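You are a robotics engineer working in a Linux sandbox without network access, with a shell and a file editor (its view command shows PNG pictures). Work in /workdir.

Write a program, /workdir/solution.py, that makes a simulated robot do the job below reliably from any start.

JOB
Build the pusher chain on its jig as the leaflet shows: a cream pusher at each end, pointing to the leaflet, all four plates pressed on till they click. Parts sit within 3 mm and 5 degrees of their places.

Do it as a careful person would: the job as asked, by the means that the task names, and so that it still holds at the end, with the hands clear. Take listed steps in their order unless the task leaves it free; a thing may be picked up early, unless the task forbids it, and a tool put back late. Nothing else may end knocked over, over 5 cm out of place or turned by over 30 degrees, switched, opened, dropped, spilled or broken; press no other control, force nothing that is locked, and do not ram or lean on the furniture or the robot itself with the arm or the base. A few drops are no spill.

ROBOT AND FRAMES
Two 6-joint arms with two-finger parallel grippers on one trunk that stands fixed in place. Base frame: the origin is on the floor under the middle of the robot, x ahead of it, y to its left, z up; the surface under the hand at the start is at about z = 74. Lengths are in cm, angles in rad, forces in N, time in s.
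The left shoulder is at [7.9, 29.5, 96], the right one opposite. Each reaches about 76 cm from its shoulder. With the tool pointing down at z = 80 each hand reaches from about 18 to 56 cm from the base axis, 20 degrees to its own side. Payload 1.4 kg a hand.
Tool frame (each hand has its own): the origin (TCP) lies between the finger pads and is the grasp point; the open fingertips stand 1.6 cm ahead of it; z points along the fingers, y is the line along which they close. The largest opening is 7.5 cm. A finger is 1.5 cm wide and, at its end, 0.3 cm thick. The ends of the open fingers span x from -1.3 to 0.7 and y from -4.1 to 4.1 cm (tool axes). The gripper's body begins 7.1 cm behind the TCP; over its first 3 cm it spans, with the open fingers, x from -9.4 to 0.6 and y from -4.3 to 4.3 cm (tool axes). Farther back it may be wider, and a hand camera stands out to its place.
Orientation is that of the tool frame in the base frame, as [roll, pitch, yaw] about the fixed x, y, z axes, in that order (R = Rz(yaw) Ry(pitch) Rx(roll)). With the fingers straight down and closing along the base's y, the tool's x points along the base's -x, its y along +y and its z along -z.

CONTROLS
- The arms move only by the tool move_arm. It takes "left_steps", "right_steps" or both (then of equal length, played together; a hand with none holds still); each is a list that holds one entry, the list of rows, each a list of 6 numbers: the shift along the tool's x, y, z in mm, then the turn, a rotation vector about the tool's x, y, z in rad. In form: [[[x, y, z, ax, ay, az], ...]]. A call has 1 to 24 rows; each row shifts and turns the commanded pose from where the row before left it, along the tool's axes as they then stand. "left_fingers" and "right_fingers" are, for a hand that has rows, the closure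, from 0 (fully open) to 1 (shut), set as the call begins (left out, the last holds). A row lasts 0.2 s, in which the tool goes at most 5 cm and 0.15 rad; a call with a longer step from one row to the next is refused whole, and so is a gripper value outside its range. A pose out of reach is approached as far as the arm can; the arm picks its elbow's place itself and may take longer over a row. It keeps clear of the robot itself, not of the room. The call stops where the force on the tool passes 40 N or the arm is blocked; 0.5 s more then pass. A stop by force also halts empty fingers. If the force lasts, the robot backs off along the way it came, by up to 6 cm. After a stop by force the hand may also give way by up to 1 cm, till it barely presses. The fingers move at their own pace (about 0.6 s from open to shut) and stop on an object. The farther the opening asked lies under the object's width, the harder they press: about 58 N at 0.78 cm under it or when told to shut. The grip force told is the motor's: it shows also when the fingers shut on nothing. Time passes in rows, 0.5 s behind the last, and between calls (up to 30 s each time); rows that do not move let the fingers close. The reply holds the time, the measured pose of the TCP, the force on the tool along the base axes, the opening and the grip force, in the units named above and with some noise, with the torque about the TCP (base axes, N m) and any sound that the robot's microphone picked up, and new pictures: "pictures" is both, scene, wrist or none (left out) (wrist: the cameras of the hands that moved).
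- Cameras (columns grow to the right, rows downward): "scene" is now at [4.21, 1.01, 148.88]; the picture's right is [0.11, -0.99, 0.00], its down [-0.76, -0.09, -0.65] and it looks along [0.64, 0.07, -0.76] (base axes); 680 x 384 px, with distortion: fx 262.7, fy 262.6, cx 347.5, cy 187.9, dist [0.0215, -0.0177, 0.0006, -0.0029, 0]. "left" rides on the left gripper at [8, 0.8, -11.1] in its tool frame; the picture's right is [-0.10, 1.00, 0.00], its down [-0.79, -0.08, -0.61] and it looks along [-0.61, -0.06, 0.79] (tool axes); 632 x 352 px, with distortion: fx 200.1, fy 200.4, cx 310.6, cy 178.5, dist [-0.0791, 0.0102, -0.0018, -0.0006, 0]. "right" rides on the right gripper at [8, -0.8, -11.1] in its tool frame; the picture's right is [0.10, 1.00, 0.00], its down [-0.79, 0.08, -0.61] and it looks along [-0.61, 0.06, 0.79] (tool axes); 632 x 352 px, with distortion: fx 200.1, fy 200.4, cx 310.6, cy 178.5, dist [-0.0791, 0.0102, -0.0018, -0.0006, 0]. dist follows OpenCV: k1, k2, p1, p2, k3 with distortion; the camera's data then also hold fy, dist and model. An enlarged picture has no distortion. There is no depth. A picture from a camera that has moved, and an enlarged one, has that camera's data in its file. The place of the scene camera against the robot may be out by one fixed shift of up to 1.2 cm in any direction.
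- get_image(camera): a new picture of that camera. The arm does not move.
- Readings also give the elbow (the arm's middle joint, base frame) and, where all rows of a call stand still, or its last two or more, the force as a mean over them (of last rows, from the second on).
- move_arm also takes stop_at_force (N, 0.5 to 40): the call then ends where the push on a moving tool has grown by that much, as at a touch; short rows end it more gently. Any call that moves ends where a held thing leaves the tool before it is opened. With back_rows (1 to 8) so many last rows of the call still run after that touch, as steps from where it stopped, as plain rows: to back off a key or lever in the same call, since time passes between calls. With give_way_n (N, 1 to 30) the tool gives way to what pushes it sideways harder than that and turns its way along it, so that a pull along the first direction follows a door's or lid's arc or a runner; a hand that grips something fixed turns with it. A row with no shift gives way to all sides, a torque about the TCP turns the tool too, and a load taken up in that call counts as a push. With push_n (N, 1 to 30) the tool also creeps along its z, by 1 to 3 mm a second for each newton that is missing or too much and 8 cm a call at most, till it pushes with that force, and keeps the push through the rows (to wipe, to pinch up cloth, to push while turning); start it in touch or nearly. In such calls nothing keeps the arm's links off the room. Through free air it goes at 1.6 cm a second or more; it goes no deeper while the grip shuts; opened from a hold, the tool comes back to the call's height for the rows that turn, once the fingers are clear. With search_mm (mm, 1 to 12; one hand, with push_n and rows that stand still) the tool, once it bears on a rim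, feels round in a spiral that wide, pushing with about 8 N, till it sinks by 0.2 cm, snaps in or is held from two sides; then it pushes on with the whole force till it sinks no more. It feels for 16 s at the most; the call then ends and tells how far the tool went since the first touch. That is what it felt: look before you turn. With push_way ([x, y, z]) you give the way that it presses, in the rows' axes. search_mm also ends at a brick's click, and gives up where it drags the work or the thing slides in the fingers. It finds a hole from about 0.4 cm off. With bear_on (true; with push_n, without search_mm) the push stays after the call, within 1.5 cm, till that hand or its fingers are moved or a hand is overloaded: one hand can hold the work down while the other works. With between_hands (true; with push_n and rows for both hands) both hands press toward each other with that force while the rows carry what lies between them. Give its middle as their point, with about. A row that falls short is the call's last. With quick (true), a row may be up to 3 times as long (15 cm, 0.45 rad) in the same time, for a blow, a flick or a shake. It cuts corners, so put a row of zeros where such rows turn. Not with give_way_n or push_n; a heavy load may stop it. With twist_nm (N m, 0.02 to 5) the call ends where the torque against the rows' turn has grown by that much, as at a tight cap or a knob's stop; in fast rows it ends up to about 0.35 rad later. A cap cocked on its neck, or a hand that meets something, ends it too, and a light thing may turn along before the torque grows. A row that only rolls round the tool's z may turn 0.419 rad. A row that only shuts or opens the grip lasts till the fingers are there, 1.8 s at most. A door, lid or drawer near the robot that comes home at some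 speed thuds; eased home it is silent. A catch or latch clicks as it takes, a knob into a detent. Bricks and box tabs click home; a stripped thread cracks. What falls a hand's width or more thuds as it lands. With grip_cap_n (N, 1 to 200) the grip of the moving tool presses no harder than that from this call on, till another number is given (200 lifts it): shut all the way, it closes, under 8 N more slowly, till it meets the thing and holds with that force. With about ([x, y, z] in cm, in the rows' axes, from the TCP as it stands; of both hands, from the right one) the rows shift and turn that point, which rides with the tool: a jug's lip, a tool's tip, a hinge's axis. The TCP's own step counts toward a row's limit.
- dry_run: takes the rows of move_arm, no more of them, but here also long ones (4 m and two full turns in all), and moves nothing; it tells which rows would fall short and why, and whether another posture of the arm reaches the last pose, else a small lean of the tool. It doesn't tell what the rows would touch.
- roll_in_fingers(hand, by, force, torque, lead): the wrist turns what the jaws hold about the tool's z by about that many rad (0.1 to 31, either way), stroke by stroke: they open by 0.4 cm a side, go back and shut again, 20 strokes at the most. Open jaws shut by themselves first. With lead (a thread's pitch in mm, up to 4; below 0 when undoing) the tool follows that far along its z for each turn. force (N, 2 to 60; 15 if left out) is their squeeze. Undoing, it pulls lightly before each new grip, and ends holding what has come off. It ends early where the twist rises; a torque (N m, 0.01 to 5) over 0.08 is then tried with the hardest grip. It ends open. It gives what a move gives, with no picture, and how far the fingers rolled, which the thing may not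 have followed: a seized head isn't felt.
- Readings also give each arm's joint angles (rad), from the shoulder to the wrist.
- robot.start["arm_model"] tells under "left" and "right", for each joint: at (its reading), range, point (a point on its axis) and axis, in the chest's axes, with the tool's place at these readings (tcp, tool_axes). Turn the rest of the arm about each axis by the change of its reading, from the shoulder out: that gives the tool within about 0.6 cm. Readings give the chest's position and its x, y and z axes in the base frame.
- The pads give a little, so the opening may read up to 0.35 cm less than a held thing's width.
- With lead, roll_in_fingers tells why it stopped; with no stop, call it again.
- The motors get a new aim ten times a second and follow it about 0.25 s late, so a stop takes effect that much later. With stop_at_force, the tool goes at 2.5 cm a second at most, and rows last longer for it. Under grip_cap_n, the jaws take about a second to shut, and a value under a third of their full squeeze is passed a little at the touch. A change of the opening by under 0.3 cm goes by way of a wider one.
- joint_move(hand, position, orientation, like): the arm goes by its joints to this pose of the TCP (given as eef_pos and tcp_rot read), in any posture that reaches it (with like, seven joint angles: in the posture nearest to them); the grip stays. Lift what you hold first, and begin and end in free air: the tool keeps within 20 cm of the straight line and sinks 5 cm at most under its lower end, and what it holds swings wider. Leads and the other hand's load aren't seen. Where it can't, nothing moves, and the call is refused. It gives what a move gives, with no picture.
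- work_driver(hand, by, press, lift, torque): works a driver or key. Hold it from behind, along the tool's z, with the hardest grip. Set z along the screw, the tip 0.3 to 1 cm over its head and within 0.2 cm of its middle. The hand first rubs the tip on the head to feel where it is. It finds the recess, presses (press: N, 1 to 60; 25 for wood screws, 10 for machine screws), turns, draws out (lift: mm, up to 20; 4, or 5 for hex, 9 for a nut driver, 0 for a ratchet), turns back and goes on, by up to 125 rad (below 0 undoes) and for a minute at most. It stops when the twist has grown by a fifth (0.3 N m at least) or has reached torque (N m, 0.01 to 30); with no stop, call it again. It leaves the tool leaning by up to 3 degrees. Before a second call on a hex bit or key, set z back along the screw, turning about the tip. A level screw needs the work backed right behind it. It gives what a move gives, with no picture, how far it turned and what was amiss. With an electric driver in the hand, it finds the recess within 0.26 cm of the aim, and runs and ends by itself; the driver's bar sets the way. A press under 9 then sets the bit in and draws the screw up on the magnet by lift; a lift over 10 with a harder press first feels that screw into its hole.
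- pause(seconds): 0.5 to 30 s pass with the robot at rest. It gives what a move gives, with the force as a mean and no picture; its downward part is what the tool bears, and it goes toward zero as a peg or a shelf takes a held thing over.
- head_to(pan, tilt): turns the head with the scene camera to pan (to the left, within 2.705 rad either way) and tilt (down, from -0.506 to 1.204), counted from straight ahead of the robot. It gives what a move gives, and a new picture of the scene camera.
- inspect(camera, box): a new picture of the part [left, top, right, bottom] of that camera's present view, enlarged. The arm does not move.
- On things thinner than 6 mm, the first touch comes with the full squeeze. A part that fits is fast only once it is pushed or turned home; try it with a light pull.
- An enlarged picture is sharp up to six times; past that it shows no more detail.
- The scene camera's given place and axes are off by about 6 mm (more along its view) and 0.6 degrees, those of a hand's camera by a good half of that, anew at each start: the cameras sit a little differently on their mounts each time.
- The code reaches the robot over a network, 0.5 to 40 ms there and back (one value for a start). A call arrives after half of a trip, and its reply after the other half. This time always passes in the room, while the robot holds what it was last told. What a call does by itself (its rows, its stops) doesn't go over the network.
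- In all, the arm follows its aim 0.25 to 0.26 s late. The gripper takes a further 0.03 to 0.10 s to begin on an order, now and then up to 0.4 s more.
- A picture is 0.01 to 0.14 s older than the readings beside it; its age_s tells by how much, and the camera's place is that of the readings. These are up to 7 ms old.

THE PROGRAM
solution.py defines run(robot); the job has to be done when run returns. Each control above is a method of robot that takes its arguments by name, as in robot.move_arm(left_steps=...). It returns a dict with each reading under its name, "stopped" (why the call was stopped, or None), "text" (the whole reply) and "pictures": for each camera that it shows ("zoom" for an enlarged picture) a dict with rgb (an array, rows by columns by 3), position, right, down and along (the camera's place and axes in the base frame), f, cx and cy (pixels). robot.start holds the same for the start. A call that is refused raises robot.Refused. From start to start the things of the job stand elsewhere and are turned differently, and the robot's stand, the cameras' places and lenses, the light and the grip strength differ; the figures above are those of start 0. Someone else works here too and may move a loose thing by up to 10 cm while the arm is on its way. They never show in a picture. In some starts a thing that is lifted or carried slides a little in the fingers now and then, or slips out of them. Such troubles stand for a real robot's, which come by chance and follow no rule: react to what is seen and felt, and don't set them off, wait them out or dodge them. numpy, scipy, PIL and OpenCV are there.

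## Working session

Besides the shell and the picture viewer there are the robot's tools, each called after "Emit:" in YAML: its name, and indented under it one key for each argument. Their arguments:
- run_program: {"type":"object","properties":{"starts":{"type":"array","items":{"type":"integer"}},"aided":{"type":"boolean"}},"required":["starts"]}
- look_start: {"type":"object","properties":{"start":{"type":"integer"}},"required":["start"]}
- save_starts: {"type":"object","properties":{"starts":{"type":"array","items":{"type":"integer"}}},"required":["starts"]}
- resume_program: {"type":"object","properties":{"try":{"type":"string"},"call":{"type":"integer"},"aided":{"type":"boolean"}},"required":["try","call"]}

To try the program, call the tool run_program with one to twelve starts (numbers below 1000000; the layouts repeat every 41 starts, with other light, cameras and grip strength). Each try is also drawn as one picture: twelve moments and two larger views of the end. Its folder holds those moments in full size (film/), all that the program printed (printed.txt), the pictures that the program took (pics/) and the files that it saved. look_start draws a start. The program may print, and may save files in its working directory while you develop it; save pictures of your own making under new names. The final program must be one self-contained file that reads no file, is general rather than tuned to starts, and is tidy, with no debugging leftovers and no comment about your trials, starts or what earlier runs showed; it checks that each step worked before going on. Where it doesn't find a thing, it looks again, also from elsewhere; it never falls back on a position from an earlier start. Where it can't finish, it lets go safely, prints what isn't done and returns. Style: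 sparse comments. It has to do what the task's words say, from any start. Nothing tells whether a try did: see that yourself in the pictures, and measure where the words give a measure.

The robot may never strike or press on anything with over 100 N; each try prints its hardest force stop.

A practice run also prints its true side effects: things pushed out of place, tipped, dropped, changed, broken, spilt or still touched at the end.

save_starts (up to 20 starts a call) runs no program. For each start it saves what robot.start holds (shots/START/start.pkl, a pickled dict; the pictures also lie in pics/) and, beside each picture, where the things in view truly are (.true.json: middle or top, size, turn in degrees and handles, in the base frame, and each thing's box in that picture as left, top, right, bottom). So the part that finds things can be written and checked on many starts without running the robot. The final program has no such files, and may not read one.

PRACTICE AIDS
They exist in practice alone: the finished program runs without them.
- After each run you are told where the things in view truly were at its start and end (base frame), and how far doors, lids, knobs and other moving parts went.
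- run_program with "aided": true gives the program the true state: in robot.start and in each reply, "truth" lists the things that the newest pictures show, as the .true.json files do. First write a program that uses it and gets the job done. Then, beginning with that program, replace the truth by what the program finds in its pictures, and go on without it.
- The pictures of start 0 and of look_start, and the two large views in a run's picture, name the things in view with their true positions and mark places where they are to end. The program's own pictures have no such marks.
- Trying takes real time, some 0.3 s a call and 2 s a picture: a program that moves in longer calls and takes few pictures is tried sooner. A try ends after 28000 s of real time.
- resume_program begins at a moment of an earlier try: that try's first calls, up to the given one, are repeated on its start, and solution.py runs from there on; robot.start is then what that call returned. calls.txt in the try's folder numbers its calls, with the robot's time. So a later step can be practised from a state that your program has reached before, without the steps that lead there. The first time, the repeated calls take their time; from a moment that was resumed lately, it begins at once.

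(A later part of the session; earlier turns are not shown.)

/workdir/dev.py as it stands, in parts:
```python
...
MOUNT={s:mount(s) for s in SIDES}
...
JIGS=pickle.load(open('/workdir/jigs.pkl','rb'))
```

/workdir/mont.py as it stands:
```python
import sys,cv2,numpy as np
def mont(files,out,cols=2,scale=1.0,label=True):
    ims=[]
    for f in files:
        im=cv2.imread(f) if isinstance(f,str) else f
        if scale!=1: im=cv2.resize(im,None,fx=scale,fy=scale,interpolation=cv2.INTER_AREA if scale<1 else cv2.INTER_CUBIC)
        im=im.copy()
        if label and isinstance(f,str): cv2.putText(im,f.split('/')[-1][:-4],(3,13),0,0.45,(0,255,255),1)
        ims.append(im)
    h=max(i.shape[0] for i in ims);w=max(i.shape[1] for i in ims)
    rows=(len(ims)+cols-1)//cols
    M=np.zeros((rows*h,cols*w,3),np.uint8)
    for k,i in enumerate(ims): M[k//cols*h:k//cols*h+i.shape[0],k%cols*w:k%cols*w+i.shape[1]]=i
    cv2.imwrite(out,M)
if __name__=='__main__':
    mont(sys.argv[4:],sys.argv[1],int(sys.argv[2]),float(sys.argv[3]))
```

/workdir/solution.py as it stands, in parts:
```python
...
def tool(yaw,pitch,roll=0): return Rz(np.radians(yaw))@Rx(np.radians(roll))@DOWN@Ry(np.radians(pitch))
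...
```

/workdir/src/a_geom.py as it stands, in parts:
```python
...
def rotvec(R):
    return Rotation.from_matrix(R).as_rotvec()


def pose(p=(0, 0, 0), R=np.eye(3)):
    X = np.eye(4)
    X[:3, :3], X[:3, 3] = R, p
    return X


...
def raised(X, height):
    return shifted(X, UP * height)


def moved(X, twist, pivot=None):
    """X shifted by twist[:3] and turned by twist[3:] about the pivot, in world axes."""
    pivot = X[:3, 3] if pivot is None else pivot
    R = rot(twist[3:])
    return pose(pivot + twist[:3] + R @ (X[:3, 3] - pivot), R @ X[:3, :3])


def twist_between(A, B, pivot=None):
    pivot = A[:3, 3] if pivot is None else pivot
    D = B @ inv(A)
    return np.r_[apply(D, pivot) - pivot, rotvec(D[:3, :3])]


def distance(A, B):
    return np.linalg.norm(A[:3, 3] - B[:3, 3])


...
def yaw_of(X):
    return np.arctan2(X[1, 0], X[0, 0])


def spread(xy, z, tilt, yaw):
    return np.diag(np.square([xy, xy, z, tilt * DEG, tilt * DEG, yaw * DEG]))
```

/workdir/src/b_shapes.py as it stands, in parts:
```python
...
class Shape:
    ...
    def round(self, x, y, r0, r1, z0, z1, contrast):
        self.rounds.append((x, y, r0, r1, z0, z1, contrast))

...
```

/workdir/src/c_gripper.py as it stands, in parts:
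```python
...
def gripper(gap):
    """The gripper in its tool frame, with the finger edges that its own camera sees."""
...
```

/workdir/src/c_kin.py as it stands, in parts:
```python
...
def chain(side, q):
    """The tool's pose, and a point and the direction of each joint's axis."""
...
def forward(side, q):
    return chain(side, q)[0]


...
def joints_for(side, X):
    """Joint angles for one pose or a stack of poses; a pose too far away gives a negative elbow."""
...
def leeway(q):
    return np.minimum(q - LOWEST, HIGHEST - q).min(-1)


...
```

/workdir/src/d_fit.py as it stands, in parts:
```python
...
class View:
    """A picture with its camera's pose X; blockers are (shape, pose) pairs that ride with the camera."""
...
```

```bash
cd /workdir && cat > build.py <<'EOF'
"""build.py final | build.py exp.py [more.py]: concatenates src/*.py (+ experiment files) into solution.py"""
import sys,glob
out=''.join(open(f).read() for f in sorted(glob.glob('/workdir/src/*.py')))
if sys.argv[1:]==['final']:
    out=''.join(l for l in out.splitlines(True) if '#DBG' not in l)
else:
    out+='\nimport pickle,time\nnp.set_printoptions(precision=3,suppress=True,linewidth=220)\n'+''.join('\n'+open(f).read() for f in sys.argv[1:])
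open('/workdir/solution.py','w').write(out);compile(out,'solution.py','exec');print(len(out.splitlines()),'lines')
EOF
cat > xlib.py <<'EOF'
class H0:
    def __init__(s,robot,side):
        s.robot=robot;s.side=side;s.take(robot.start);s.aim=s.q.copy()
    def take(s,r):
        k=s.side;s.r=r;s.T=pose(r[k+'_eef_pos'],Rotation.from_euler('xyz',r[k+'_tcp_rot']).as_matrix());s.q=joints_for(k,s.T);s.F=np.array(r.get(k+'_mean force',r[k+'_wrist_force']));s.gap=r[k+'_finger_gap'];s.grip=r[k+'_grip_force']
    def play(s,qs,still=2,fingers=None,**kw):
        rows=[];A=forward(s.side,s.aim)
        for q in qs:
            B=forward(s.side,q);D=inv(A)@B;rows.append([float(x) for x in np.r_[D[:3,3]*10,rotvec(D[:3,:3])]]);A=B
        rows+=[[0.]*6]*still
        if fingers is not None:kw[s.side+'_fingers']=fingers
        for i in range(0,len(rows),24):
            r=s.robot.move_arm(**{s.side+'_steps':[rows[i:i+24]]},**kw);s.take(r)
            if r['stopped'] or 'reach' in r['text']:print('STOP',r['stopped'],'reach' in r['text']);break
        if len(qs):s.aim=np.array(qs[-1])
        return r
    def goq(s,q,n=None,**kw):
        n=n or max(1,int(max(distance(forward(s.side,s.aim),forward(s.side,q))/2.5,np.abs(q-s.aim).max()/.07,np.linalg.norm(rotvec((inv(forward(s.side,s.aim))@forward(s.side,q))[:3,:3]))/.09))+1)
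        return s.play([s.aim+(q-s.aim)*k/n for k in range(1,n+1)],**kw)
    def go(s,X,**kw):
        q=joints_for(s.side,X);assert leeway(q)>0,q
        return s.goq(q,**kw)
    def pic(s):return s.robot.get_image(camera=s.side)['pictures'][s.side]
EOF
cat > e5.py <<'EOF'
def run(robot):
    L=H0(robot,'left');log=[]
    L.go(pose([40,14,92],tool(0,-20*DEG)));L.go(pose([47,8,82],tool(0,-20*DEG)))
    for j,st,n in [(0,.002,6),(1,.004,8),(2,.003,6),(3,.003,6),(4,.003,6),(5,.003,6)]:
        for d in [1]*n+[-1]*2*n+[1]*n:
            L.goq(L.aim+np.eye(6)[j]*st*d,still=1)
            log.append(dict(j=j,aim=L.aim,q=L.q,F=L.F,t=L.r['t'],pic=L.pic() if j==0 or (j==1 and len(log)%2) else None))
        E=[e for e in log if e['j']==j];print(j,'aim',np.round([(e['aim'][j]-E[0]['aim'][j])*1000 for e in E]).astype(int));print('   q',np.round([(e['q'][j]-E[0]['aim'][j])*1000 for e in E],1))
    pickle.dump(log,open('log.pkl','wb'))
    L.go(pose([40,14,92],tool(0,-20*DEG)))
    parts=np.array([t['centre'][:2] for t in robot.start['truth']])
    p=max(([x,y] for x in(34,38,42,46) for y in (28,32,36,40,44)),key=lambda p:np.linalg.norm(parts-p,axis=1).min())
    L.go(pose([*p,90],tool(0)),fingers=1.);L.go(pose([*p,77.5],tool(0)))
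    for k in range(16):
        L.go(raised(forward('left',L.aim),-.3));print('down',forward('left',L.aim)[:3,3],L.T[:3,3],L.F,(L.aim-L.q)*1000)
        if L.F[2]>25:break
    for k in range(8):
        L.go(raised(forward('left',L.aim),.4));print('up',forward('left',L.aim)[:3,3],L.T[:3,3],L.F,(L.aim-L.q)*1000)
    for f in (4,8):
        L.go(pose([*p,80],tool(0)));L.go(pose([*p,77.5],tool(0)));print('before',L.T[:3,3],L.F)
        r=L.go(pose([*p,73],tool(0)),n=20,still=0,stop_at_force=f);print(r['stopped'],L.T[:3,3],L.F,r['text'][:60])
        A=L.T;L.aim=L.q.copy();L.go(raised(A,4));print('after +4',L.T[:3,3],(L.aim-L.q)*1000)
    L.go(pose([*p,80],tool(0)));L.go(pose([*p,77],tool(0)))
    for f in (3,10,30):
        r=L.play([],still=10,push_n=f);print('push',f,r['stopped'],L.T[:3,3],L.F,r['t']);print([l for l in r['text'].splitlines() if not l.startswith(('left','right','chest','head','t:'))])
        r=L.play([],still=3);print('  then',L.T[:3,3],L.F)
    A=L.T;L.aim=L.q.copy();L.go(raised(A,4));print('after +4',L.T[:3,3],(L.aim-L.q)*1000)
EOF
python build.py xlib.py e5.py
```

```text
654 lines
```

Emit:
run_program:
  starts: [0,2]
  aided: true

```text
start 0: the program ran to its end; ended at 209 s after 238 calls; force stops 0; side effects: none; picture: runs/010_start0/film.png
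truly, at the start (base frame, cm): pin link middle [31.7, 25.1, 75.4], turned 135.0 degrees; inner link middle [47.7, -40.1, 74.9], turned 69.0 degrees; pin link middle [46.0, 16.8, 75.4], turned 84.0 degrees; inner link middle [44.2, -21.2, 74.9], turned -47.0 degrees; pin link middle [38.1, 37.5, 75.4], turned -14.0 degrees; inner link middle [54.1, -23.8, 74.9], turned 153.0 degrees; pin link middle [62.4, 34.4, 75.4], turned -69.0 degrees; inner link middle [32.9, -39.9, 74.9], turned -83.0 degrees; pusher plate middle [39.3, 4.0, 76.3], turned -90.0 degrees; plain plate middle [32.1, 6.8, 74.2], turned 69.0 degrees; plain plate middle [45.8, -10.8, 75.1], turned 177.0 degrees; pusher plate middle [37.5, -8.5, 76.2], turned 21.0 degrees
truly, at the end (base frame, cm): pin link middle [31.7, 25.1, 75.4], turned 135.0 degrees; inner link middle [47.7, -40.1, 74.9], turned 69.0 degrees; pin link middle [46.0, 16.8, 75.4], turned 84.0 degrees; inner link middle [44.2, -21.2, 74.9], turned -47.0 degrees; pin link middle [38.1, 37.5, 75.4], turned -14.0 degrees; inner link middle [54.1, -23.8, 74.9], turned 153.0 degrees; pin link middle [62.4, 34.4, 75.4], turned -69.0 degrees; inner link middle [32.9, -39.9, 74.9], turned -83.0 degrees; pusher plate middle [39.3, 4.0, 76.3], turned -90.0 degrees; plain plate middle [32.1, 6.8, 74.2], turned 69.0 degrees; plain plate middle [45.8, -10.8, 75.1], turned 177.0 degrees; pusher plate middle [37.5, -8.5, 76.2], turned 21.0 degrees
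 -3.542]
down [46.  28.  72.7] [46.31 28.06 75.37] [-3.92 -0.14 11.12] [  0.046  60.547   7.491 -54.277  -5.267  -3.542]
up [46.  28.  73.1] [46.31 28.07 75.4 ] [-2.91  0.02  8.95] [  0.271  52.053   7.031 -45.322  -5.264  -3.318]
up [46.  28.  73.5] [46.31 28.06 75.43] [-2.62  0.12  7.33] [  0.046  43.656   6.377 -36.273  -5.267  -3.542]
up [46.  28.  73.9] [46.31 28.07 75.45] [-1.56  0.04  6.18] [  0.271  35.214   5.349 -26.801  -5.264  -3.318]
up [46.  28.  74.3] [46.31 28.07 75.49] [-1.13 -0.14  4.6 ] [  0.271  27.301   4.209 -17.748  -5.264  -3.318]
up [46.  28.  74.7] [46.34 28.05 75.53] [ 1.95 -0.36  3.84] [-0.148 18.439  4.924 -9.604 -5.269 -3.736]
up [46.  28.  75.1] [46.31 28.06 75.57] [ 0.44 -0.5   1.81] [-0.29   9.961  4.516 -2.765 -6.172 -3.88 ]
up [46.  28.  75.5] [46.25 28.04 75.59] [-0.87 -0.23  0.25] [-0.782  3.183  0.075  7.453 -6.129 -4.372]
up [46.  28.  75.9] [46.12 28.08 75.66] [ 1.42 -0.46 -0.51] [ 0.094 -4.528 -1.209 10.459 -5.829 -3.499]
before [46.34 28.05 78.15] [ 0.51 -0.37  1.24]
STOP stopped in row 15 (left hand): the force on the tool changed by as much as was asked; the commanded pose now lies on the row's line, as far along as the tool got False
stopped in row 15 (left hand): the force on the tool changed by as much as was asked; the commanded pose now lies on the row's line, as far along as the tool got [46.4  28.07 75.61] [-0.8 -0.7 -0.7] t: 185.4
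left_eef_pos: [46.4, 28.07, 75.61]
left_tcp_rot: [3
after +4 [46.18 28.06 78.82] [ -0.6   -16.984  -5.123  10.069  -0.416  -0.604]
before [46.34 28.04 77.97] [-0.68  0.04  1.26]
STOP stopped in row 19 (left hand): the force on the tool changed by as much as was asked; the commanded pose now lies on the row's line, as far along as the tool got False
stopped in row 19 (left hand): the force on the tool changed by as much as was asked; the commanded pose now lies on the row's line, as far along as the tool got [46.07 28.04 75.57] [-2.1  0.1  0.7] t: 193.5
left_eef_pos: [46.07, 28.04, 75.57]
left_tcp_rot: [
after +4 [45.8  28.03 78.71] [ -0.011 -20.337  -2.96    7.309   0.778  -2.007]
push 3 None [46.58 27.99 75.5 ] [-0.8   0.06  2.65] 199.7
[]
  then [46.58 27.99 75.5 ] [-0.25 -0.03  4.38]
push 10 None [46.56 27.97 75.39] [-2.6   0.02  8.9 ] 203.4
[]
  then [46.56 27.97 75.39] [-3.35  0.19 10.  ]
push 30 None [46.61 28.01 75.07] [-4.9   0.32 21.7 ] 207.0
[]
  then [46.61 28.01 75.08] [-4.89  0.15 26.15]
after +4 [46.6  28.02 75.39] [ -0.027 -54.994 -56.081 125.061  -0.646  -0.025]

start 2: the program ran to its end; ended at 209 s after 238 calls; force stops 0; side effects: none; picture: runs/010_start2/film.png
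truly, at the start (base frame, cm): pin link middle [35.6, 33.9, 75.4], turned -106.0 degrees; inner link middle [52.1, -34.2, 74.9], turned 73.0 degrees; pin link middle [54.9, 35.8, 75.4], turned 143.0 degrees; inner link middle [41.1, -23.9, 74.9], turned -124.0 degrees; pin link middle [65.7, 11.1, 75.4], turned 177.0 degrees; inner link middle [41.3, -35.4, 74.9], turned -178.0 degrees; pin link middle [42.4, 47.5, 75.4], turned 48.0 degrees; inner link middle [52.5, -18.2, 74.9], turned 1.0 degrees; pusher plate middle [30.7, 5.8, 74.8], turned 33.0 degrees; plain plate middle [39.4, 22.3, 74.2], turned 0.0 degrees; plain plate middle [52.7, -4.8, 75.6], turned 37.0 degrees; pusher plate middle [35.8, -4.8, 76.3], turned -32.0 degrees
truly, at the end (base frame, cm): pin link middle [35.6, 33.9, 75.4], turned -106.0 degrees; inner link middle [52.1, -34.2, 74.9], turned 73.0 degrees; pin link middle [54.9, 35.8, 75.4], turned 143.0 degrees; inner link middle [41.1, -23.9, 74.9], turned -124.0 degrees; pin link middle [65.7, 11.1, 75.4], turned 177.0 degrees; inner link middle [41.3, -35.4, 74.9], turned -178.0 degrees; pin link middle [42.4, 47.5, 75.4], turned 48.0 degrees; inner link middle [52.5, -18.2, 74.9], turned 1.0 degrees; pusher plate middle [30.7, 5.8, 74.8], turned 33.0 degrees; plain plate middle [39.4, 22.3, 74.2], turned 0.0 degrees; plain plate middle [52.7, -4.8, 75.6], turned 37.0 degrees; pusher plate middle [35.8, -4.8, 76.3], turned -32.0 degrees; leaflet middle [83.8, 12.8, 87.3], turned -85.0 degrees
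.148]
down [46.  32.  72.7] [46.31 32.09 75.59] [-2.89  0.01 12.12] [ -0.45   60.592  16.561 -67.879  -6.2    -2.043]
up [46.  32.  73.1] [46.31 32.09 75.57] [-0.85 -0.1  11.03] [ -0.545  51.063  15.824 -57.606  -6.192  -1.139]
up [46.  32.  73.5] [46.31 32.1  75.57] [ 0.28 -0.3   8.92] [ -0.321  42.046  15.    -47.764  -6.189  -0.915]
up [46.  32.  73.9] [46.32 32.08 75.58] [-1.07 -0.2   7.18] [ -0.779  33.058  14.574 -38.353  -6.194  -1.372]
up [46.  32.  74.3] [46.31 32.1  75.58] [ 1.57 -0.35  5.46] [ -0.226  24.629  12.602 -27.954  -6.198  -1.82 ]
up [46.  32.  74.7] [46.33 32.11 75.58] [ 0.21 -0.04  2.99] [ -0.022  15.305  12.378 -18.406  -6.196  -1.616]
up [46.  32.  75.1] [46.3  32.14 75.58] [ 2.52 -0.28  1.55] [ 0.68   7.845  8.526 -7.089 -6.189 -0.913]
up [46.  32.  75.5] [46.31 32.14 75.59] [ 1.31 -0.29 -0.31] [ 0.67  -0.632  7.127  2.787 -6.19  -0.924]
up [46.  32.  75.9] [46.04 32.12 75.64] [ 1.8  -0.52 -1.  ] [ 0.69  -8.58   4.372  2.456 -5.675 -0.902]
before [46.33 32.08 78.23] [-0.47  0.13  1.2 ]
STOP stopped in row 13 (left hand): the force on the tool changed by as much as was asked; the commanded pose now lies on the row's line, as far along as the tool got False
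stopped in row 13 (left hand): the force on the tool changed by as much as was asked; the commanded pose now lies on the row's line, as far along as the tool got [46.27 32.09 75.59] [1.7 0.1 0.7] t: 185.1
left_eef_pos: [46.27, 32.09, 75.59]
left_tcp_rot: [
after +4 [45.75 32.11 78.7 ] [  3.001 -21.511  -3.972  -0.757   4.821   0.81 ]
before [46.2  32.04 78.07] [-0.94 -0.08  1.2 ]
STOP stopped in row 18 (left hand): the force on the tool changed by as much as was asked; the commanded pose now lies on the row's line, as far along as the tool got False
stopped in row 18 (left hand): the force on the tool changed by as much as was asked; the commanded pose now lies on the row's line, as far along as the tool got [45.83 31.99 75.6 ] [-1.7  0.1  0.2] t: 193.0
left_eef_pos: [45.83, 31.99, 75.6]
left_tcp_rot: [3
after +4 [45.47 31.93 79.02] [  0.964  -9.296 -10.788   6.864   4.618  -1.232]
push 3 None [46.54 32.06 75.58] [-1.1  -0.3   2.78] 199.3
[]
  then [46.54 32.06 75.58] [-1.69 -0.38  4.7 ]
push 10 None [46.54 32.06 75.57] [-3.36 -0.51  9.02] 202.9
[]
  then [46.54 32.06 75.57] [-4.   -0.54 10.71]
push 30 None [46.54 32.07 75.58] [-6.68 -0.27 22.67] 206.6
[]
  then [46.54 32.06 75.58] [-6.46 -0.54 27.  ]
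after +4 [46.54 32.03 75.59] [ -0.528 -66.406 -48.685 122.086   0.325  -0.713]
```

```bash
cd /workdir && cut -c1-230 runs/010_start0/printed.txt | head -32; head -14 runs/010_start2/printed.txt | cut -c1-230
```

```text
0 aim [  0   2   4   6   8  10   8   6   4   2   0  -2  -4  -6  -8 -10 -12 -14 -12 -10  -8  -6  -4  -2]
   q [ -3.9  -1.    1.6   1.6   3.9   3.7   3.5   2.9   2.1   1.2  -0.   -0.7  -1.6  -3.5  -5.1  -8.6 -10.6 -11.4 -12.2 -10.7  -9.3  -8.9  -6.2  -5.1]
1 aim [  0   4   8  12  16  20  24  28  24  20  16  12   8   4   0  -4  -8 -12 -16 -20 -24 -28 -32 -36 -32 -28 -24 -20 -16 -12  -8  -4]
   q [-10.1 -10.2  -9.3  -0.1   0.1   6.4   9.7  13.1  15.8  14.5  15.   14.9  12.8  13.7  13.   12.2   9.9   6.4   5.5  -1.6  -0.9  -8.5 -11.4 -16.3 -15.9 -15.7 -16.4 -15.9 -15.7 -15.2 -15.2 -12.8]
2 aim [  0   3   6   9  12  15  12   9   6   3   0  -3  -6  -9 -12 -15 -18 -21 -18 -15 -12  -9  -6  -3]
   q [ -0.7  -0.7   7.5   8.8  15.7  16.2  13.1  13.4  14.1   7.4  -0.1  -0.6  -4.2  -3.6  -8.7 -11.1 -17.  -16.5 -17.4 -15.9 -13.2 -11.2  -9.5  -8.5]
3 aim [  0   3   6   9  12  15  12   9   6   3   0  -3  -6  -9 -12 -15 -18 -21 -18 -15 -12  -9  -6  -3]
   q [  0.8   1.6   6.6   7.2  12.7  14.3  14.   15.2  14.9  12.5   0.3   0.7  -2.5  -2.5  -3.4 -11.2 -11.6 -12.  -11.5 -13.8  -8.8  -9.4 -10.8   2.8]
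4 aim [  0   3   6   9  12  15  12   9   6   3   0  -3  -6  -9 -12 -15 -18 -21 -18 -15 -12  -9  -6  -3]
   q [ -3.6  -3.6   2.5   2.8   2.7  11.1  11.6  11.3  11.3   3.3   1.5   1.5  -7.3  -7.   -7.4 -14.2 -14.1 -14.  -14.2 -14.  -14.  -14.6 -10.5  -9.7]
5 aim [  0   3   6   9  12  15  12   9   6   3   0  -3  -6  -9 -12 -15 -18 -21 -18 -15 -12  -9  -6  -3]
   q [ -4.1   0.3   0.3   1.7   3.    3.2   3.2   3.2   3.8   2.    1.9   2.1  -3.1  -3.9  -3.9  -7.7  -6.5  -9.   -8.8  -8.8 -10.5 -10.7 -10.4  -7.1]
down [46.  28.  77.2] [46.26 28.04 77.8 ] [0.05 0.14 1.14] [-0.49  16.986 -2.358  1.128 -5.372 -4.077]
down [46.  28.  76.9] [46.32 28.02 77.48] [-0.31  0.    1.26] [-0.878 14.572  1.306 -0.125 -5.378 -4.465]
down [46.  28.  76.6] [46.25 28.06 77.21] [-0.6   0.07  0.81] [ 0.004 15.066  1.171 -3.476 -5.219 -3.585]
down [46.  28.  76.3] [46.29 28.04 76.91] [ 0.09 -0.52  1.27] [-0.46  16.593 -1.194  0.356 -5.372 -4.047]
down [46. 28. 76.] [46.31 28.06 76.48] [-0.09 -0.07  1.14] [ 0.046 11.649  2.039  0.073 -5.267 -3.542]
down [46.  28.  75.7] [46.31 28.01 76.19] [-1.53  0.03  1.22] [-1.076 11.907  2.004 -0.156 -5.282 -4.664]
down [46.  28.  75.4] [46.35 28.02 75.97] [-0.39 -0.14  1.51] [-0.847 14.135  1.718 -0.099 -5.378 -4.434]
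down [46.  28.  75.1] [46.33 28.03 75.66] [0.14 0.07 1.28] [-0.643 14.809 -0.047  0.992 -5.375 -4.23 ]
down [46.  28.  74.8] [46.29 28.03 75.52] [-1.63  0.24  3.25] [-0.647 17.819  1.071 -5.133 -5.276 -4.236]
down [46.  28.  74.5] [46.31 28.08 75.5 ] [-1.34  0.01  4.7 ] [ 0.459 25.052  0.219 -9.511 -5.357 -3.128]
down [46.  28.  74.2] [46.31 28.06 75.48] [-1.85  0.33  5.54] [  0.01   31.098   1.314 -16.654  -5.364  -3.577]
down [46.  28.  73.9] [46.31 28.08 75.46] [-2.28  0.06  6.48] [  0.459  37.283   2.139 -23.662  -5.357  -3.128]
down [46.  28.  73.6] [46.31 28.08 75.44] [-3.14 -0.02  8.09] [  0.459  43.511   2.883 -30.633  -5.357  -3.128]
down [46.  28.  73.3] [46.31 28.08 75.42] [-1.52 -0.53  8.68] [  0.459  49.812   3.482 -37.533  -5.357  -3.128]
down [46. 28. 73.] [46.31 28.06 75.39] [-3.61 -0.25  9.59] [  0.046  54.101   7.179 -47.52   -5.267  -3.542]
down [46.  28.  72.7] [46.31 28.06 75.37] [-3.92 -0.14 11.12] [  0.046  60.547   7.491 -54.277  -5.267  -3.542]
up [46.  28.  73.1] [46.31 28.07 75.4 ] [-2.91  0.02  8.95] [  0.271  52.053   7.031 -45.322  -5.264  -3.318]
up [46.  28.  73.5] [46.31 28.06 75.43] [-2.62  0.12  7.33] [  0.046  43.656   6.377 -36.273  -5.267  -3.542]
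up [46.  28.  73.9] [46.31 28.07 75.45] [-1.56  0.04  6.18] [  0.271  35.214   5.349 -26.801  -5.264  -3.318]
up [46.  28.  74.3] [46.31 28.07 75.49] [-1.13 -0.14  4.6 ] [  0.271  27.301   4.209 -17.748  -5.264  -3.318]
0 aim [  0   2   4   6   8  10   8   6   4   2   0  -2  -4  -6  -8 -10 -12 -14 -12 -10  -8  -6  -4  -2]
   q [-5.3 -4.1 -1.8  1.5  3.7  5.   4.3  2.2  2.2  1.3  0.8 -0.  -1.6 -1.6 -2.8 -4.9 -5.6 -9.1 -9.5 -8.7 -7.8 -7.9 -5.5 -4.5]
1 aim [  0   4   8  12  16  20  24  28  24  20  16  12   8   4   0  -4  -8 -12 -16 -20 -24 -28 -32 -36 -32 -28 -24 -20 -16 -12  -8  -4]
   q [ -8.1  -8.9  -6.2  -4.4  -3.5   5.5   7.7  16.   14.5  14.6  14.7  15.7  16.   14.6  14.3  13.4  11.    8.7   3.7  -1.3  -6.5 -13.1 -15.3 -18.1 -18.4 -20.2 -20.1 -18.7 -19.9 -17.8 -17.4 -17.4]
2 aim [  0   3   6   9  12  15  12   9   6   3   0  -3  -6  -9 -12 -15 -18 -21 -18 -15 -12  -9  -6  -3]
   q [  4.6   5.6   9.3   8.5  13.1  15.2  14.8  10.4  14.8  14.3   5.    6.1  -3.5  -7.4  -8.4 -18.1 -24.1 -25.7 -24.6 -16.1 -10.4 -10.   -8.1  -9.7]
3 aim [  0   3   6   9  12  15  12   9   6   3   0  -3  -6  -9 -12 -15 -18 -21 -18 -15 -12  -9  -6  -3]
   q [  2.7  -0.1   8.4   6.    6.1  18.4  19.6  16.1  16.2  12.4  12.7  -5.5  -5.2  -4.7  -5.2  -2.3 -10.1 -10.  -13.  -12.9 -14.5 -12.6 -12.7  -2.3]
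4 aim [  0   3   6   9  12  15  12   9   6   3   0  -3  -6  -9 -12 -15 -18 -21 -18 -15 -12  -9  -6  -3]
   q [ -1.8  -1.8   1.6   2.4   2.4   9.1   8.9   8.9   4.5   3.1   4.2   4.   -3.4  -3.4  -3.1  -8.8  -8.6 -17.7 -16.3 -16.1 -12.1 -12.1 -13.  -13.4]
5 aim [  0   3   6   9  12  15  12   9   6   3   0  -3  -6  -9 -12 -15 -18 -21 -18 -15 -12  -9  -6  -3]
   q [ -6.8  -2.2  -1.2  -2.1   2.7   4.3   4.1   4.1   4.    3.9   3.9  -2.5  -2.6  -2.7  -5.1  -5.7  -9.4 -13.9 -13.9 -13.2 -12.6 -12.   -6.2  -6.1]
down [46.  32.  77.2] [46.26 32.01 77.8 ] [-1.28 -0.4   0.93] [-2.194 10.638  8.327 -9.701 -6.216 -3.787]
down [46.  32.  76.9] [46.26 32.   77.58] [-0.11 -0.13  1.17] [-2.745 15.227  3.79  -6.718 -7.098 -4.34 ]
```

```bash
cd /workdir && cat > t3.py <<'EOF'
exec(open('dev.py').read())
for s in (0,2):
    log=pickle.load(open(f'runs/010_start{s}/log.pkl','rb'));J=JIGS[s];J=pose([J[0,3],J[1,3],74],rz(yaw_of(J)));X=None;E=[]
    for e in log:
        if e['pic'] is None:continue
        V=View(e['pic']);V.blockers=[(gripper(7.5),inv(MOUNT['left']))];T=forward('left',e['q']);piv=T[:3,3]+[2,0,-5]
        if X is None:X=fit(FIXTURE,J,[V],spread(1,1,3,3),pivot=piv,rounds=3).X;X0=X
        f=fit(FIXTURE,X0,[V],spread(.3,.3,1,1),pivot=piv,rounds=1)
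        E.append(np.r_[e['j'],(e['aim']-log[0]['aim'])[e['j']]*1000,(e['q']-log[0]['aim'])[e['j']]*1000,-twist_between(X0,f.X,piv)*[10,10,10,1000,1000,1000],f.score])
    print(np.round(E,2))
EOF
python t3.py
```

```text
[[  0.     0.    -3.87  -0.     0.    -0.     0.    -0.01  -0.01   0.89]
 [  0.     2.    -1.01  -0.    -0.38  -0.23  -0.15   0.62  -0.29   0.89]
 [  0.     4.     1.58   0.27  -0.19  -0.1    0.32  -0.1   -0.04   0.89]
 [  0.     6.     1.58   0.16  -0.12  -0.09   0.24   0.15  -0.11   0.89]
 [  0.     8.     3.89   0.2   -0.2    0.27   0.77   0.38  -0.19   0.88]
 [  0.    10.     3.66   0.33  -0.24   0.15   0.44  -0.24   0.3    0.89]
 [  0.     8.     3.5    0.    -0.25  -0.05   1.71   0.61  -0.98   0.88]
 [  0.     6.     2.9   -0.14  -0.65   0.08   1.18   0.55  -1.09   0.88]
 [  0.     4.     2.1   -0.23  -1.23   0.31   1.46   0.46  -1.61   0.88]
 [  0.     2.     1.24  -0.51  -1.79   0.16   1.01  -0.14  -3.62   0.88]
 [  0.     0.    -0.02  -0.88  -2.45   0.21   1.36  -0.51  -3.85   0.88]
 [  0.    -2.    -0.72  -0.82  -2.43   0.26   1.04  -0.09  -4.63   0.89]
 [  0.    -4.    -1.61  -0.89  -2.62   0.18   1.11  -0.06  -4.62   0.89]
 [  0.    -6.    -3.55  -0.91  -2.53   0.03   0.58  -0.34  -4.59   0.89]
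 [  0.    -8.    -5.08  -0.94  -2.47  -0.04   0.41  -0.46  -4.64   0.89]
 [  0.   -10.    -8.59  -1.19  -2.41  -0.18   0.84   0.06  -4.06   0.89]
 [  0.   -12.   -10.56  -1.19  -2.3   -0.17   0.43   0.42  -4.86   0.9 ]
 [  0.   -14.   -11.44  -1.16  -2.1   -0.42   0.39   0.31  -4.68   0.88]
 [  0.   -12.   -12.2   -1.41  -2.43  -0.07   0.24   0.06  -4.84   0.89]
 [  0.   -10.   -10.72  -1.08  -1.75  -0.03   0.13  -0.55  -3.74   0.89]
 [  0.    -8.    -9.26  -0.56  -1.23  -0.11   0.11  -0.56  -2.23   0.89]
 [  0.    -6.    -8.87  -0.41  -0.96  -0.28   0.41  -0.12  -1.73   0.89]
 [  0.    -4.    -6.17  -0.08  -0.19  -0.24   0.21  -0.12   0.15   0.89]
 [  0.    -2.    -5.07   0.09  -0.2   -0.24   0.19  -0.43  -0.05   0.89]
 [  1.     8.    -6.15  -0.02  -0.39  -0.07   0.71   0.19   0.1    0.89]
 [  1.    16.     3.88  -0.24  -0.65  -0.31  -0.59   0.79   0.83   0.89]
 [  1.    24.    10.44   0.04  -1.24   0.16   0.24   0.76  -0.58   0.88]
 [  1.    32.    17.09   0.28  -1.48   0.17  -1.43   0.81  -0.74   0.87]
 [  1.    24.    18.47   0.27  -1.48  -0.16  -0.72   1.49  -0.57   0.88]
 [  1.    16.    18.94   0.05  -1.48  -0.13  -1.18   1.16  -1.69   0.87]
 [  1.     8.    17.68  -0.23  -1.94  -0.59  -0.56   1.19  -2.19   0.87]
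 [  1.     0.    16.22  -0.25  -0.96  -0.86  -0.84   1.65  -1.23   0.88]
 [  1.    -8.    10.38  -0.08  -0.77  -0.98  -0.13   1.19  -0.49   0.88]
 [  1.   -16.     2.39  -0.8   -0.99  -0.91   0.16   1.82  -1.49   0.89]
 [  1.   -24.    -4.53  -0.26   0.11  -1.17   1.41   0.85   0.02   0.88]
 [  1.   -32.   -12.29  -0.48   0.36  -1.1    1.68  -0.09   0.41   0.89]
 [  1.   -24.   -11.73  -0.39   0.19  -0.98   1.88   1.06   0.23   0.89]
 [  1.   -16.   -11.87   0.22  -0.16  -0.33   0.81  -2.01  -0.24   0.88]
 [  1.    -8.   -11.15  -0.17   0.1   -0.13   1.5   -0.64  -0.21   0.89]
 [  1.     0.    -8.81   0.02  -0.05  -0.09   0.33  -0.46  -0.37   0.89]]
[[  0.     0.    -5.29   0.01   0.02  -0.02  -0.04  -0.17  -0.01   0.86]
 [  0.     2.    -4.1   -0.06  -0.01  -0.01  -0.19   0.05   0.1    0.86]
 [  0.     4.    -1.82  -0.17  -0.37  -0.14  -0.74   0.54  -0.68   0.86]
 [  0.     6.     1.53   0.12  -0.43  -0.32  -0.89   0.72   0.     0.86]
 [  0.     8.     3.7   -0.05  -0.38  -0.11   0.17   0.25   0.58   0.86]
 [  0.    10.     5.     0.05  -0.24  -0.15  -0.24   0.09   0.34   0.86]
 [  0.     8.     4.26  -0.26  -0.59  -0.09  -0.64   0.36   0.07   0.86]
 [  0.     6.     2.2   -0.39  -1.37  -0.07  -0.14   0.16  -2.13   0.86]
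 [  0.     4.     2.2   -0.38  -1.32  -0.1   -0.42   0.09  -2.28   0.86]
 [  0.     2.     1.32  -0.56  -1.77  -0.09  -0.24   0.2   -2.97   0.86]
 [  0.     0.     0.75  -0.77  -1.78  -0.22  -1.46   0.91  -4.02   0.86]
 [  0.    -2.    -0.03  -1.03  -1.98  -0.24  -0.8    0.84  -4.85   0.86]
 [  0.    -4.    -1.62  -1.16  -2.25  -0.21  -0.83   0.57  -5.11   0.87]
 [  0.    -6.    -1.62  -1.15  -2.24  -0.26  -0.74   0.48  -5.02   0.87]
 [  0.    -8.    -2.79  -1.21  -2.53  -0.36  -0.85   0.82  -5.44   0.86]
 [  0.   -10.    -4.91  -1.01  -2.43  -0.1   -0.47  -0.01  -5.01   0.86]
 [  0.   -12.    -5.62  -1.15  -2.43  -0.03  -1.12  -0.04  -5.13   0.86]
 [  0.   -14.    -9.12  -1.07  -2.29  -0.14  -0.13  -0.45  -5.51   0.86]
 [  0.   -12.    -9.46  -1.    -2.1   -0.17  -0.09  -0.4   -5.16   0.86]
 [  0.   -10.    -8.71  -0.81  -1.95  -0.11  -0.02  -0.52  -4.32   0.86]
 [  0.    -8.    -7.77  -0.55  -1.38  -0.02  -0.18  -0.51  -3.23   0.86]
 [  0.    -6.    -7.88  -0.54  -1.26  -0.03  -0.16  -0.55  -3.13   0.86]
 [  0.    -4.    -5.49   0.02  -0.4   -0.31  -0.18  -0.27  -1.56   0.85]
 [  0.    -2.    -4.47   0.14  -0.31   0.09  -1.8   -0.29   0.41   0.86]
 [  1.     8.    -4.93   0.15  -0.37  -0.19  -0.85  -0.35  -0.85   0.85]
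 [  1.    16.    -0.39   0.11  -0.09  -0.09  -0.34  -0.02   0.24   0.86]
 [  1.    24.     9.54  -0.78  -0.16  -0.27  -0.06  -0.25  -1.49   0.85]
 [  1.    32.    19.98  -1.21   0.04  -0.23  -0.47  -0.82  -1.34   0.85]
 [  1.    24.    18.62  -1.31  -0.1   -0.24  -0.01  -0.07  -1.41   0.85]
 [  1.    16.    19.69  -1.49  -0.74  -0.7    0.17   0.12  -2.59   0.85]
 [  1.     8.    18.59  -1.03   0.06  -0.64   0.65   0.68  -1.06   0.85]
 [  1.     0.    17.4   -0.63   0.35  -0.5    0.45   0.05  -0.64   0.86]
 [  1.    -8.    12.73  -0.53   0.19  -0.52   0.37   0.95  -0.77   0.86]
 [  1.   -16.     2.69  -0.51  -0.39  -0.27   0.17   0.79  -0.92   0.86]
 [  1.   -24.    -9.08  -0.33  -0.43  -0.26   1.     0.57  -0.77   0.86]
 [  1.   -32.   -14.15   0.    -0.94  -0.28   0.4    0.4   -1.47   0.86]
 [  1.   -24.   -16.23   0.28  -0.66  -0.16   0.78   0.23  -1.08   0.86]
 [  1.   -16.   -14.7    0.27  -0.79  -0.13  -0.05  -0.47  -0.63   0.86]
 [  1.    -8.   -13.76  -0.32  -1.12   0.1   -0.31  -0.33  -1.56   0.86]
 [  1.     0.   -13.42  -0.12  -0.61  -0.07  -0.6   -0.76  -1.43   0.87]]
```

```bash
cd /workdir && cat > t2.py <<'EOF'
exec(open('dev.py').read())
cal=pickle.load(open('cal.pkl','rb'))
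def torque(side,q):
    X,P,A=chain(side,q)
    ms=[((P[1]+P[2])/2,1.3,2),((P[2]+P[3])/2,1.0,3),(P[4],.6,4),(P[4]+(X[:3,3]-P[4])*.4,.9,6)]
    return np.array([sum(np.cross(c-P[j],[0,0,-9.81*m])@A[j]/100 for c,m,n in ms if j<n) for j in range(6)])
names=['dq']*6+['comp']*6+['bl']*6+['gain']*6+['mount']*6+['base']*6+['gbl']*6
def model(side,r,x):
    dq,comp,bl,gain,mo,ba,gbl=x.reshape(7,6)
    X=forward(side,r['q']+dq+comp*r['t']+bl*r['d']+gain*(r['q']-Q0)+gbl*np.tanh(r['t']/.1));X=moved(X,ba,np.array([48,0,74.]))
    return X@r['M']@pose(mo[:3],rot(mo[3:])),X
Q0=np.array([0,.7,1.4,.9,1.57,0])
G=[]
for s in cal:
  for side in SIDES:
    rows=[r for r in cal[s]['rows'] if r['side']==side];J=cal[s]['J']
    if not rows:continue
    for i,r in enumerate(rows):
        r['t']=torque(side,r['q']);r['d']=np.clip((r['qc']-rows[i-1]['qc'])/.02,-1,1) if i else np.zeros(6);r['M']=inv(forward(side,r['q']))@r['told']
    rows=rows[1:]
    x=np.zeros(42)
    for it in range(2):
        Y=[];A=[]
        for r in rows:
            C,X=model(side,r,x);piv=X[:3,3]+X[:3,2]*8;e=twist_between(C,J@r['C'],piv)
            a=np.array([twist_between(C,model(side,r,x+d*1e-4)[0],piv)/1e-4 for d in np.eye(42)]).T
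            Y.append(e+a@x);A.append(a)
        Y=np.concatenate(Y);A=np.concatenate(A);w=np.tile(1/np.array([.06,.06,.06,.003,.003,.003]),len(rows))
        sig=np.r_[[.04]*6,[1e-6]*18,[.35]*3,[.008]*3,1,1,.3,1e-6,1e-6,.02,[1e-6]*6]
        x=np.linalg.solve(A.T@(A*w[:,None]**2)+np.diag(sig**-2),A.T@(Y*w*w))
    G.append((s,side,A,Y))
pickle.dump(G,open('lin.pkl','wb'))
EOF
time python t2.py; cat > t3.py <<'EOF'
import pickle,numpy as np
np.set_printoptions(precision=3,suppress=True,linewidth=200)
G=pickle.load(open('lin.pkl','rb'))
U=np.r_[[57.3]*18,[100]*6,1,1,1,[57.3]*3,1,1,1,[57.3]*3,[57.3]*6]
mu=np.zeros(42);sig=np.r_[[.03]*6,[.005]*6,[.002]*6,[.01]*6,[.35]*3,[.008]*3,1,1,.3,.005,.005,.02,[.002]*6];noise=np.array([.06,.06,.06,.003,.003,.003])
for it in range(150):
    xs=[];vs=[];rs=[];ll=0
    for s,side,A,Y in G:
        w=np.tile(noise**-2,len(Y)//6);H=A.T@(A*w[:,None])+np.diag(sig**-2);P=np.linalg.inv(H);x=mu+P@A.T@(w*(Y-A@mu));xs.append(x);vs.append(np.diag(P))
        rs.append(((Y-A@x)**2+np.einsum('ij,jk,ik->i',A,P,A)).reshape(-1,6))
    xs=np.array(xs);mu=xs.mean(0);mu[:6]=0;mu[24:36]=0;sig=np.sqrt(((xs-mu)**2).mean(0)+np.mean(vs,0));noise=np.sqrt(np.concatenate(rs).mean(0))
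for k,n in enumerate('dq comp bl gain mount base gbl'.split()):print(n,'mean',(mu*U)[6*k:6*k+6],'sd',(sig*U)[6*k:6*k+6])
print('noise',noise*[10,10,10,57.3,57.3,57.3])
for (s,side,_,_),x in zip(G,xs):print(s,side[0],(x*U)[:6].round(2),(x*U)[24:36].round(2))
EOF
python t3.py
```

```text
dq mean [0. 0. 0. 0. 0. 0.] sd [0.418 0.05  0.64  2.465 1.129 2.368]
comp mean [-0.     0.079 -0.168  1.291  0.561  0.038] sd [0.286 0.003 0.019 0.396 0.267 0.194]
bl mean [-0.151 -0.019  0.009  0.018 -0.054 -0.041] sd [0.003 0.017 0.014 0.135 0.004 0.009]
gain mean [ 0.115  0.765  0.946  1.113 -0.12  -0.006] sd [0.213 0.423 0.402 0.093 0.073 0.011]
mount mean [0. 0. 0. 0. 0. 0.] sd [0.124 0.253 0.495 0.225 0.195 0.161]
base mean [0. 0. 0. 0. 0. 0.] sd [1.26  0.482 0.417 0.175 1.33  0.201]
gbl mean [-0.     0.024 -0.004  0.023  0.058  0.08 ] sd [0.115 0.046 0.113 0.141 0.018 0.026]
noise [0.557 0.485 0.934 0.114 0.171 0.059]
A l [-0.42  0.01 -0.22  3.1   0.54 -5.16] [ 0.11 -0.45 -0.23  0.03  0.17  0.06  0.55 -0.18  0.02 -0.05 -1.16  0.11]
0 l [-0.49 -0.   -0.41  3.31  0.6  -5.2 ] [ 0.09 -0.55 -0.11 -0.02  0.13  0.05  0.5  -0.18  0.08 -0.09 -1.2   0.13]
0 r [ 0.17 -0.    0.42  0.86 -1.07  1.85] [-0.29 -0.09  0.11  0.13  0.06  0.17  0.36 -0.28  0.32  0.03 -0.92  0.08]
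1 l [ 0.11  0.01  0.29  1.14 -0.95  3.7 ] [-0.08  0.19  0.29 -0.12 -0.22 -0.1   0.77  0.21  0.36  0.2  -1.68 -0.06]
1 r [-0.47 -0.01  0.31  1.43 -1.35  0.23] [-0.1   0.07  0.32  0.22 -0.05  0.02  0.39 -0.64  0.37 -0.   -1.23 -0.02]
2 l [-0.14  0.   -0.64 -4.31 -1.21  0.8 ] [ 0.06  0.09  0.15 -0.1  -0.09 -0.07 -2.33  0.98  0.01  0.28 -1.28 -0.06]
2 r [-0.36  0.01  0.6   2.19 -0.69 -2.51] [ 0.25  0.23  0.41 -0.16  0.03 -0.11  0.98  0.31  0.27 -0.15 -1.15 -0.11]
4 l [-0.67  0.    0.51  1.71 -1.45  0.58] [-0.09  0.12  0.48 -0.08 -0.01  0.03  2.53  0.32  0.48  0.12 -1.76  0.08]
4 r [ 0.31 -0.   -0.1   3.16  2.7  -1.46] [ 0.01 -0.13 -0.23 -0.06  0.15  0.06  2.49  0.48  0.18  0.04 -1.02  0.04]
5 l [-0.16  0.01 -0.63 -1.01  2.5  -3.87] [-0.06  0.17  0.25 -0.04  0.1   0.11 -1.57 -0.7   0.17 -0.18 -1.11  0.15]
5 r [ 0.23 -0.    0.29  0.47 -0.86  1.38] [-0.14  0.31 -0.59 -0.41  0.02  0.08  0.08 -0.51  0.31 -0.2  -1.17  0.12]
6 l [-0.05  0.01 -0.17  4.77  0.67 -0.57] [-0.18  0.07 -0.4   0.02 -0.11  0.03  0.86 -0.37 -0.06 -0.05 -1.89  0.05]
6 r [ 0.14  0.01  0.2   0.06  0.07 -0.33] [ 0.08  0.08 -0.96  0.34 -0.05 -0.07 -0.85 -0.75  0.35 -0.25 -1.35  0.12]
7 l [ 0.08 -0.01  0.78 -1.28  1.1   1.71] [ 0.11 -0.09 -1.17 -0.11 -0.04 -0.09  0.05 -0.3   0.68 -0.04 -1.14  0.02]
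7 r [-0.16  0.    0.65 -1.55 -1.18  1.1 ] [-0.1   0.1   0.12  0.1  -0.2  -0.05 -0.03 -0.73  0.68 -0.24 -1.67  0.06]
10 l [ 0.28 -0.01  0.43 -2.15  1.5  -1.59] [-0.05  0.26  0.01 -0.5   0.14  0.1  -1.48 -0.01  0.54 -0.04 -1.41 -0.05]
10 r [ 0.27 -0.    0.64 -0.16  0.68  0.06] [ 0.1   0.09 -0.62  0.07  0.06 -0.02 -0.4   0.18  0.51  0.05 -1.5   0.03]
11 l [ 0.42  0.   -0.6  -2.04  0.09  1.74] [ 0.11  0.16 -0.91  0.12  0.28  0.09 -1.64  0.52  0.29 -0.17 -0.97 -0.14]
11 r [-0.4  -0.   -1.26 -3.48  0.14  2.47] [ 0.17  0.19  0.17 -0.41  0.2   0.04 -3.2  -0.08  0.2   0.05 -0.46 -0.12]
13 l [ 0.13 -0.    0.46  0.86 -0.59  1.26] [ 0.08 -0.41 -0.79 -0.27  0.19  0.05  0.72  0.02  0.4  -0.11 -1.13 -0.04]
13 r [-0.51 -0.   -0.1  -0.94 -0.81 -0.05] [-0.04  0.05  0.38  0.03 -0.22 -0.1  -0.75 -0.64  0.44 -0.15 -1.2  -0.05]
15 l [-0.19  0.    0.35  3.04  0.34  1.8 ] [ 0.06 -0.24  0.05 -0.07 -0.34 -0.22  0.38  0.24  0.3  -0.01 -1.45  0.01]
15 r [ 0.16 -0.   -1.43  6.56  1.06 -2.09] [-0.02  0.4  -0.37 -0.33  0.03  0.01  1.04  0.25 -0.43  0.2  -1.86  0.02]
16 l [-0.24  0.    0.03  0.1  -1.03 -2.59] [ 0.13  0.31 -0.25 -0.06 -0.12 -0.11 -0.48  0.97  0.27  0.06 -1.52 -0.06]
16 r [ 0.26 -0.    0.   -0.7  -0.35  5.15] [ 0.08  0.35 -0.61 -0.18 -0.03 -0.03 -0.61  0.1   0.42 -0.05 -1.22  0.04]
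17 l [ 0.2  -0.01  0.15  2.13  0.64 -0.44] [-0.    0.18 -0.67  0.03  0.11  0.06  0.48  0.3   0.4  -0.07 -1.34 -0.09]
17 r [-0.37  0.    0.06  0.44 -1.76 -0.7 ] [ 0.    0.23 -0.31 -0.11 -0.08 -0.05 -0.12 -0.25  0.3  -0.17 -1.25 -0.06]
18 l [-0.93 -0.   -0.16 -1.27 -0.79 -1.22] [-0.08 -0.15 -0.   -0.33 -0.27 -0.1   0.27 -0.09  0.27 -0.01 -1.28  0.22]
18 r [ 0.6  -0.01 -0.13  1.13  0.49 -1.81] [ 0.07 -0.08 -0.28 -0.34  0.29  0.11  1.55 -0.14  0.42  0.01 -0.94  0.18]
real	0m6.673s
user	0m6.793s
sys	0m0.056s
```

```bash
cd /workdir && cat > t4.py <<'EOF'
exec(open('dev.py').read())
A=np.array([np.r_[J[:3,3],np.degrees(J[:2,2]),np.degrees(yaw_of(J))] for J in JIGS.values()]);print(A);print(A.mean(0),A.std(0))
for s in range(20):
    import json
    f=glob.glob(f'shots/{s}/pics/*scene*.true.json')
    T=json.load(open(f[0]))
    T=T if isinstance(T,list) else T.get('things',T)
    print(s,[(t['name'][:3],t['centre'][2],t['tilt'],t.get('foot_top_z')) for t in T if 'plate' in t['name']])
EOF
python t4.py
```

```text
[[ 52.259   2.299  74.067   0.054  -0.065 -89.401]
 [ 47.401   6.245  74.033   0.015  -0.329 -90.304]
 [ 52.395   7.158  72.849  -0.     -0.189 -90.224]
 [ 49.055  -3.185  75.309  -0.725  -0.301 -90.108]
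 [ 41.874   7.051  73.04    0.215   0.159 -89.442]
 [ 56.504   1.364  74.12    0.294   0.454 -90.167]
 [ 42.74   -3.545  74.329  -0.26   -0.052 -89.835]
 [ 51.795   6.962  74.874  -0.61   -0.239 -90.158]
 [ 57.159  11.661  73.182  -0.005  -0.26  -90.583]
 [ 57.535   1.206  74.572  -0.056  -0.153 -90.167]
 [ 51.61   -3.184  74.618  -0.144   0.211 -90.084]
 [ 47.012   7.688  74.221  -0.557  -0.066 -89.789]
 [ 42.068   7.031  74.476  -0.116  -0.14  -90.037]
 [ 53.736  -3.01   74.645  -0.37    0.19  -89.308]]
[ 50.224   3.267  74.167  -0.162  -0.056 -89.972] [5.199 4.884 0.683 0.295 0.221 0.358]
0 [('pus', 76.3, 0, [75.6, 76.9]), ('pla', 74.2, 0, [74.0, 74.3]), ('pla', 75.1, 7, [74.6, 75.5]), ('pus', 76.2, 4, [75.2, 77.2])]
1 [('pus', 75.3, 0, [74.6, 75.9]), ('pla', 75.3, 45, [74.6, 76.1]), ('pla', 74.2, 0, [74.0, 74.3]), ('pus', 76.1, 21, [74.6, 77.7])]
2 [('pus', 74.8, 9, [73.5, 76.1]), ('pla', 74.2, 0, [74.0, 74.3]), ('pla', 75.6, 0, [75.5, 75.8]), ('pus', 76.3, 0, [75.6, 76.9])]
3 [('pus', 75.5, 14, [73.8, 77.2]), ('pla', 74.2, 0, [74.0, 74.3]), ('pla', 75.6, 1, [75.4, 75.8]), ('pus', 75.8, 13, [74.2, 77.3])]
4 [('pus', 75.6, 19, [73.7, 77.5]), ('pla', 74.2, 0, [74.0, 74.3]), ('pla', 75.3, 16, [74.5, 76.1]), ('pus', 76.1, 20, [73.9, 78.3])]
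5 [('pus', 76.1, 1, [75.4, 76.8]), ('pla', 75.6, 0, [75.5, 75.8]), ('pla', 75.6, 12, [75.2, 76.0]), ('pus', 75.3, 14, [73.7, 77.0])]
6 [('pus', 76.1, 0, [75.5, 76.8]), ('pla', 74.8, 0, [74.6, 74.9]), ('pla', 74.8, 14, [74.0, 75.5]), ('pus', 74.8, 10, [73.4, 76.2])]
7 [('pus', 75.3, 9, [74.0, 76.6]), ('pla', 75.6, 0, [75.5, 75.8]), ('pla', 75.8, 0, [75.6, 75.9]), ('pus', 76.1, 6, [75.1, 77.2])]
8 [('pus', 74.7, 0, [74.0, 75.3]), ('pla', 74.2, 0, [74.0, 74.3]), ('pla', 74.2, 0, [74.0, 74.3]), ('pus', 75.4, 17, [73.6, 77.3])]
9 [('pus', 75.8, 13, [74.2, 77.4]), ('pla', 74.2, 0, [74.0, 74.3]), ('pla', 75.5, 9, [75.2, 75.9]), ('pus', 76.1, 0, [75.5, 76.8])]
10 [('pus', 75.7, 7, [74.5, 76.9]), ('pla', 74.8, 52, [74.0, 75.6]), ('pla', 74.6, 10, [74.0, 75.2]), ('pus', 75.5, 25, [73.1, 77.9])]
11 [('pus', 75.9, 0, [75.2, 76.5]), ('pla', 75.0, 20, [73.9, 76.1]), ('pla', 74.6, 30, [74.0, 75.2]), ('pus', 75.9, 5, [75.0, 76.8])]
12 [('pus', 75.6, 20, [73.5, 77.7]), ('pla', 75.6, 5, [75.2, 76.0]), ('pla', 74.2, 0, [74.0, 74.3]), ('pus', 76.3, 0, [75.6, 76.9])]
13 [('pus', 76.1, 1, [75.4, 76.8]), ('pla', 75.8, 0, [75.6, 75.9]), ('pla', 74.6, 19, [73.9, 75.3]), ('pus', 75.3, 0, [74.6, 75.9])]
14 [('pus', 76.1, 0, [75.4, 76.8]), ('pla', 74.2, 0, [74.0, 74.3]), ('pla', 75.1, 25, [73.9, 76.4]), ('pus', 75.3, 0, [74.6, 75.9])]
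15 [('pus', 76.0, 10, [74.6, 77.4]), ('pla', 74.5, 7, [74.0, 75.0]), ('pla', 74.5, 9, [73.9, 75.0]), ('pus', 75.0, 18, [73.2, 76.8])]
16 [('pus', 75.4, 3, [74.6, 76.3]), ('pla', 75.6, 39, [73.8, 77.4]), ('pla', 74.6, 25, [73.9, 75.2]), ('pus', 75.2, 24, [73.0, 77.3])]
17 [('pus', 76.3, 0, [75.6, 76.9]), ('pla', 75.3, 44, [74.6, 76.1]), ('pla', 75.5, 8, [75.2, 75.9]), ('pus', 75.8, 24, [73.6, 78.0])]
18 [('pus', 75.9, 0, [75.2, 76.5]), ('pla', 75.6, 0, [75.5, 75.8]), ('pla', 75.7, 3, [75.4, 75.9]), ('pus', 75.9, 0, [75.2, 76.5])]
19 [('pus', 76.1, 0, [75.5, 76.8]), ('pla', 74.2, 0, [74.0, 74.3]), ('pla', 75.6, 0, [75.5, 75.8]), ('pus', 76.3, 0, [75.6, 76.9])]
```

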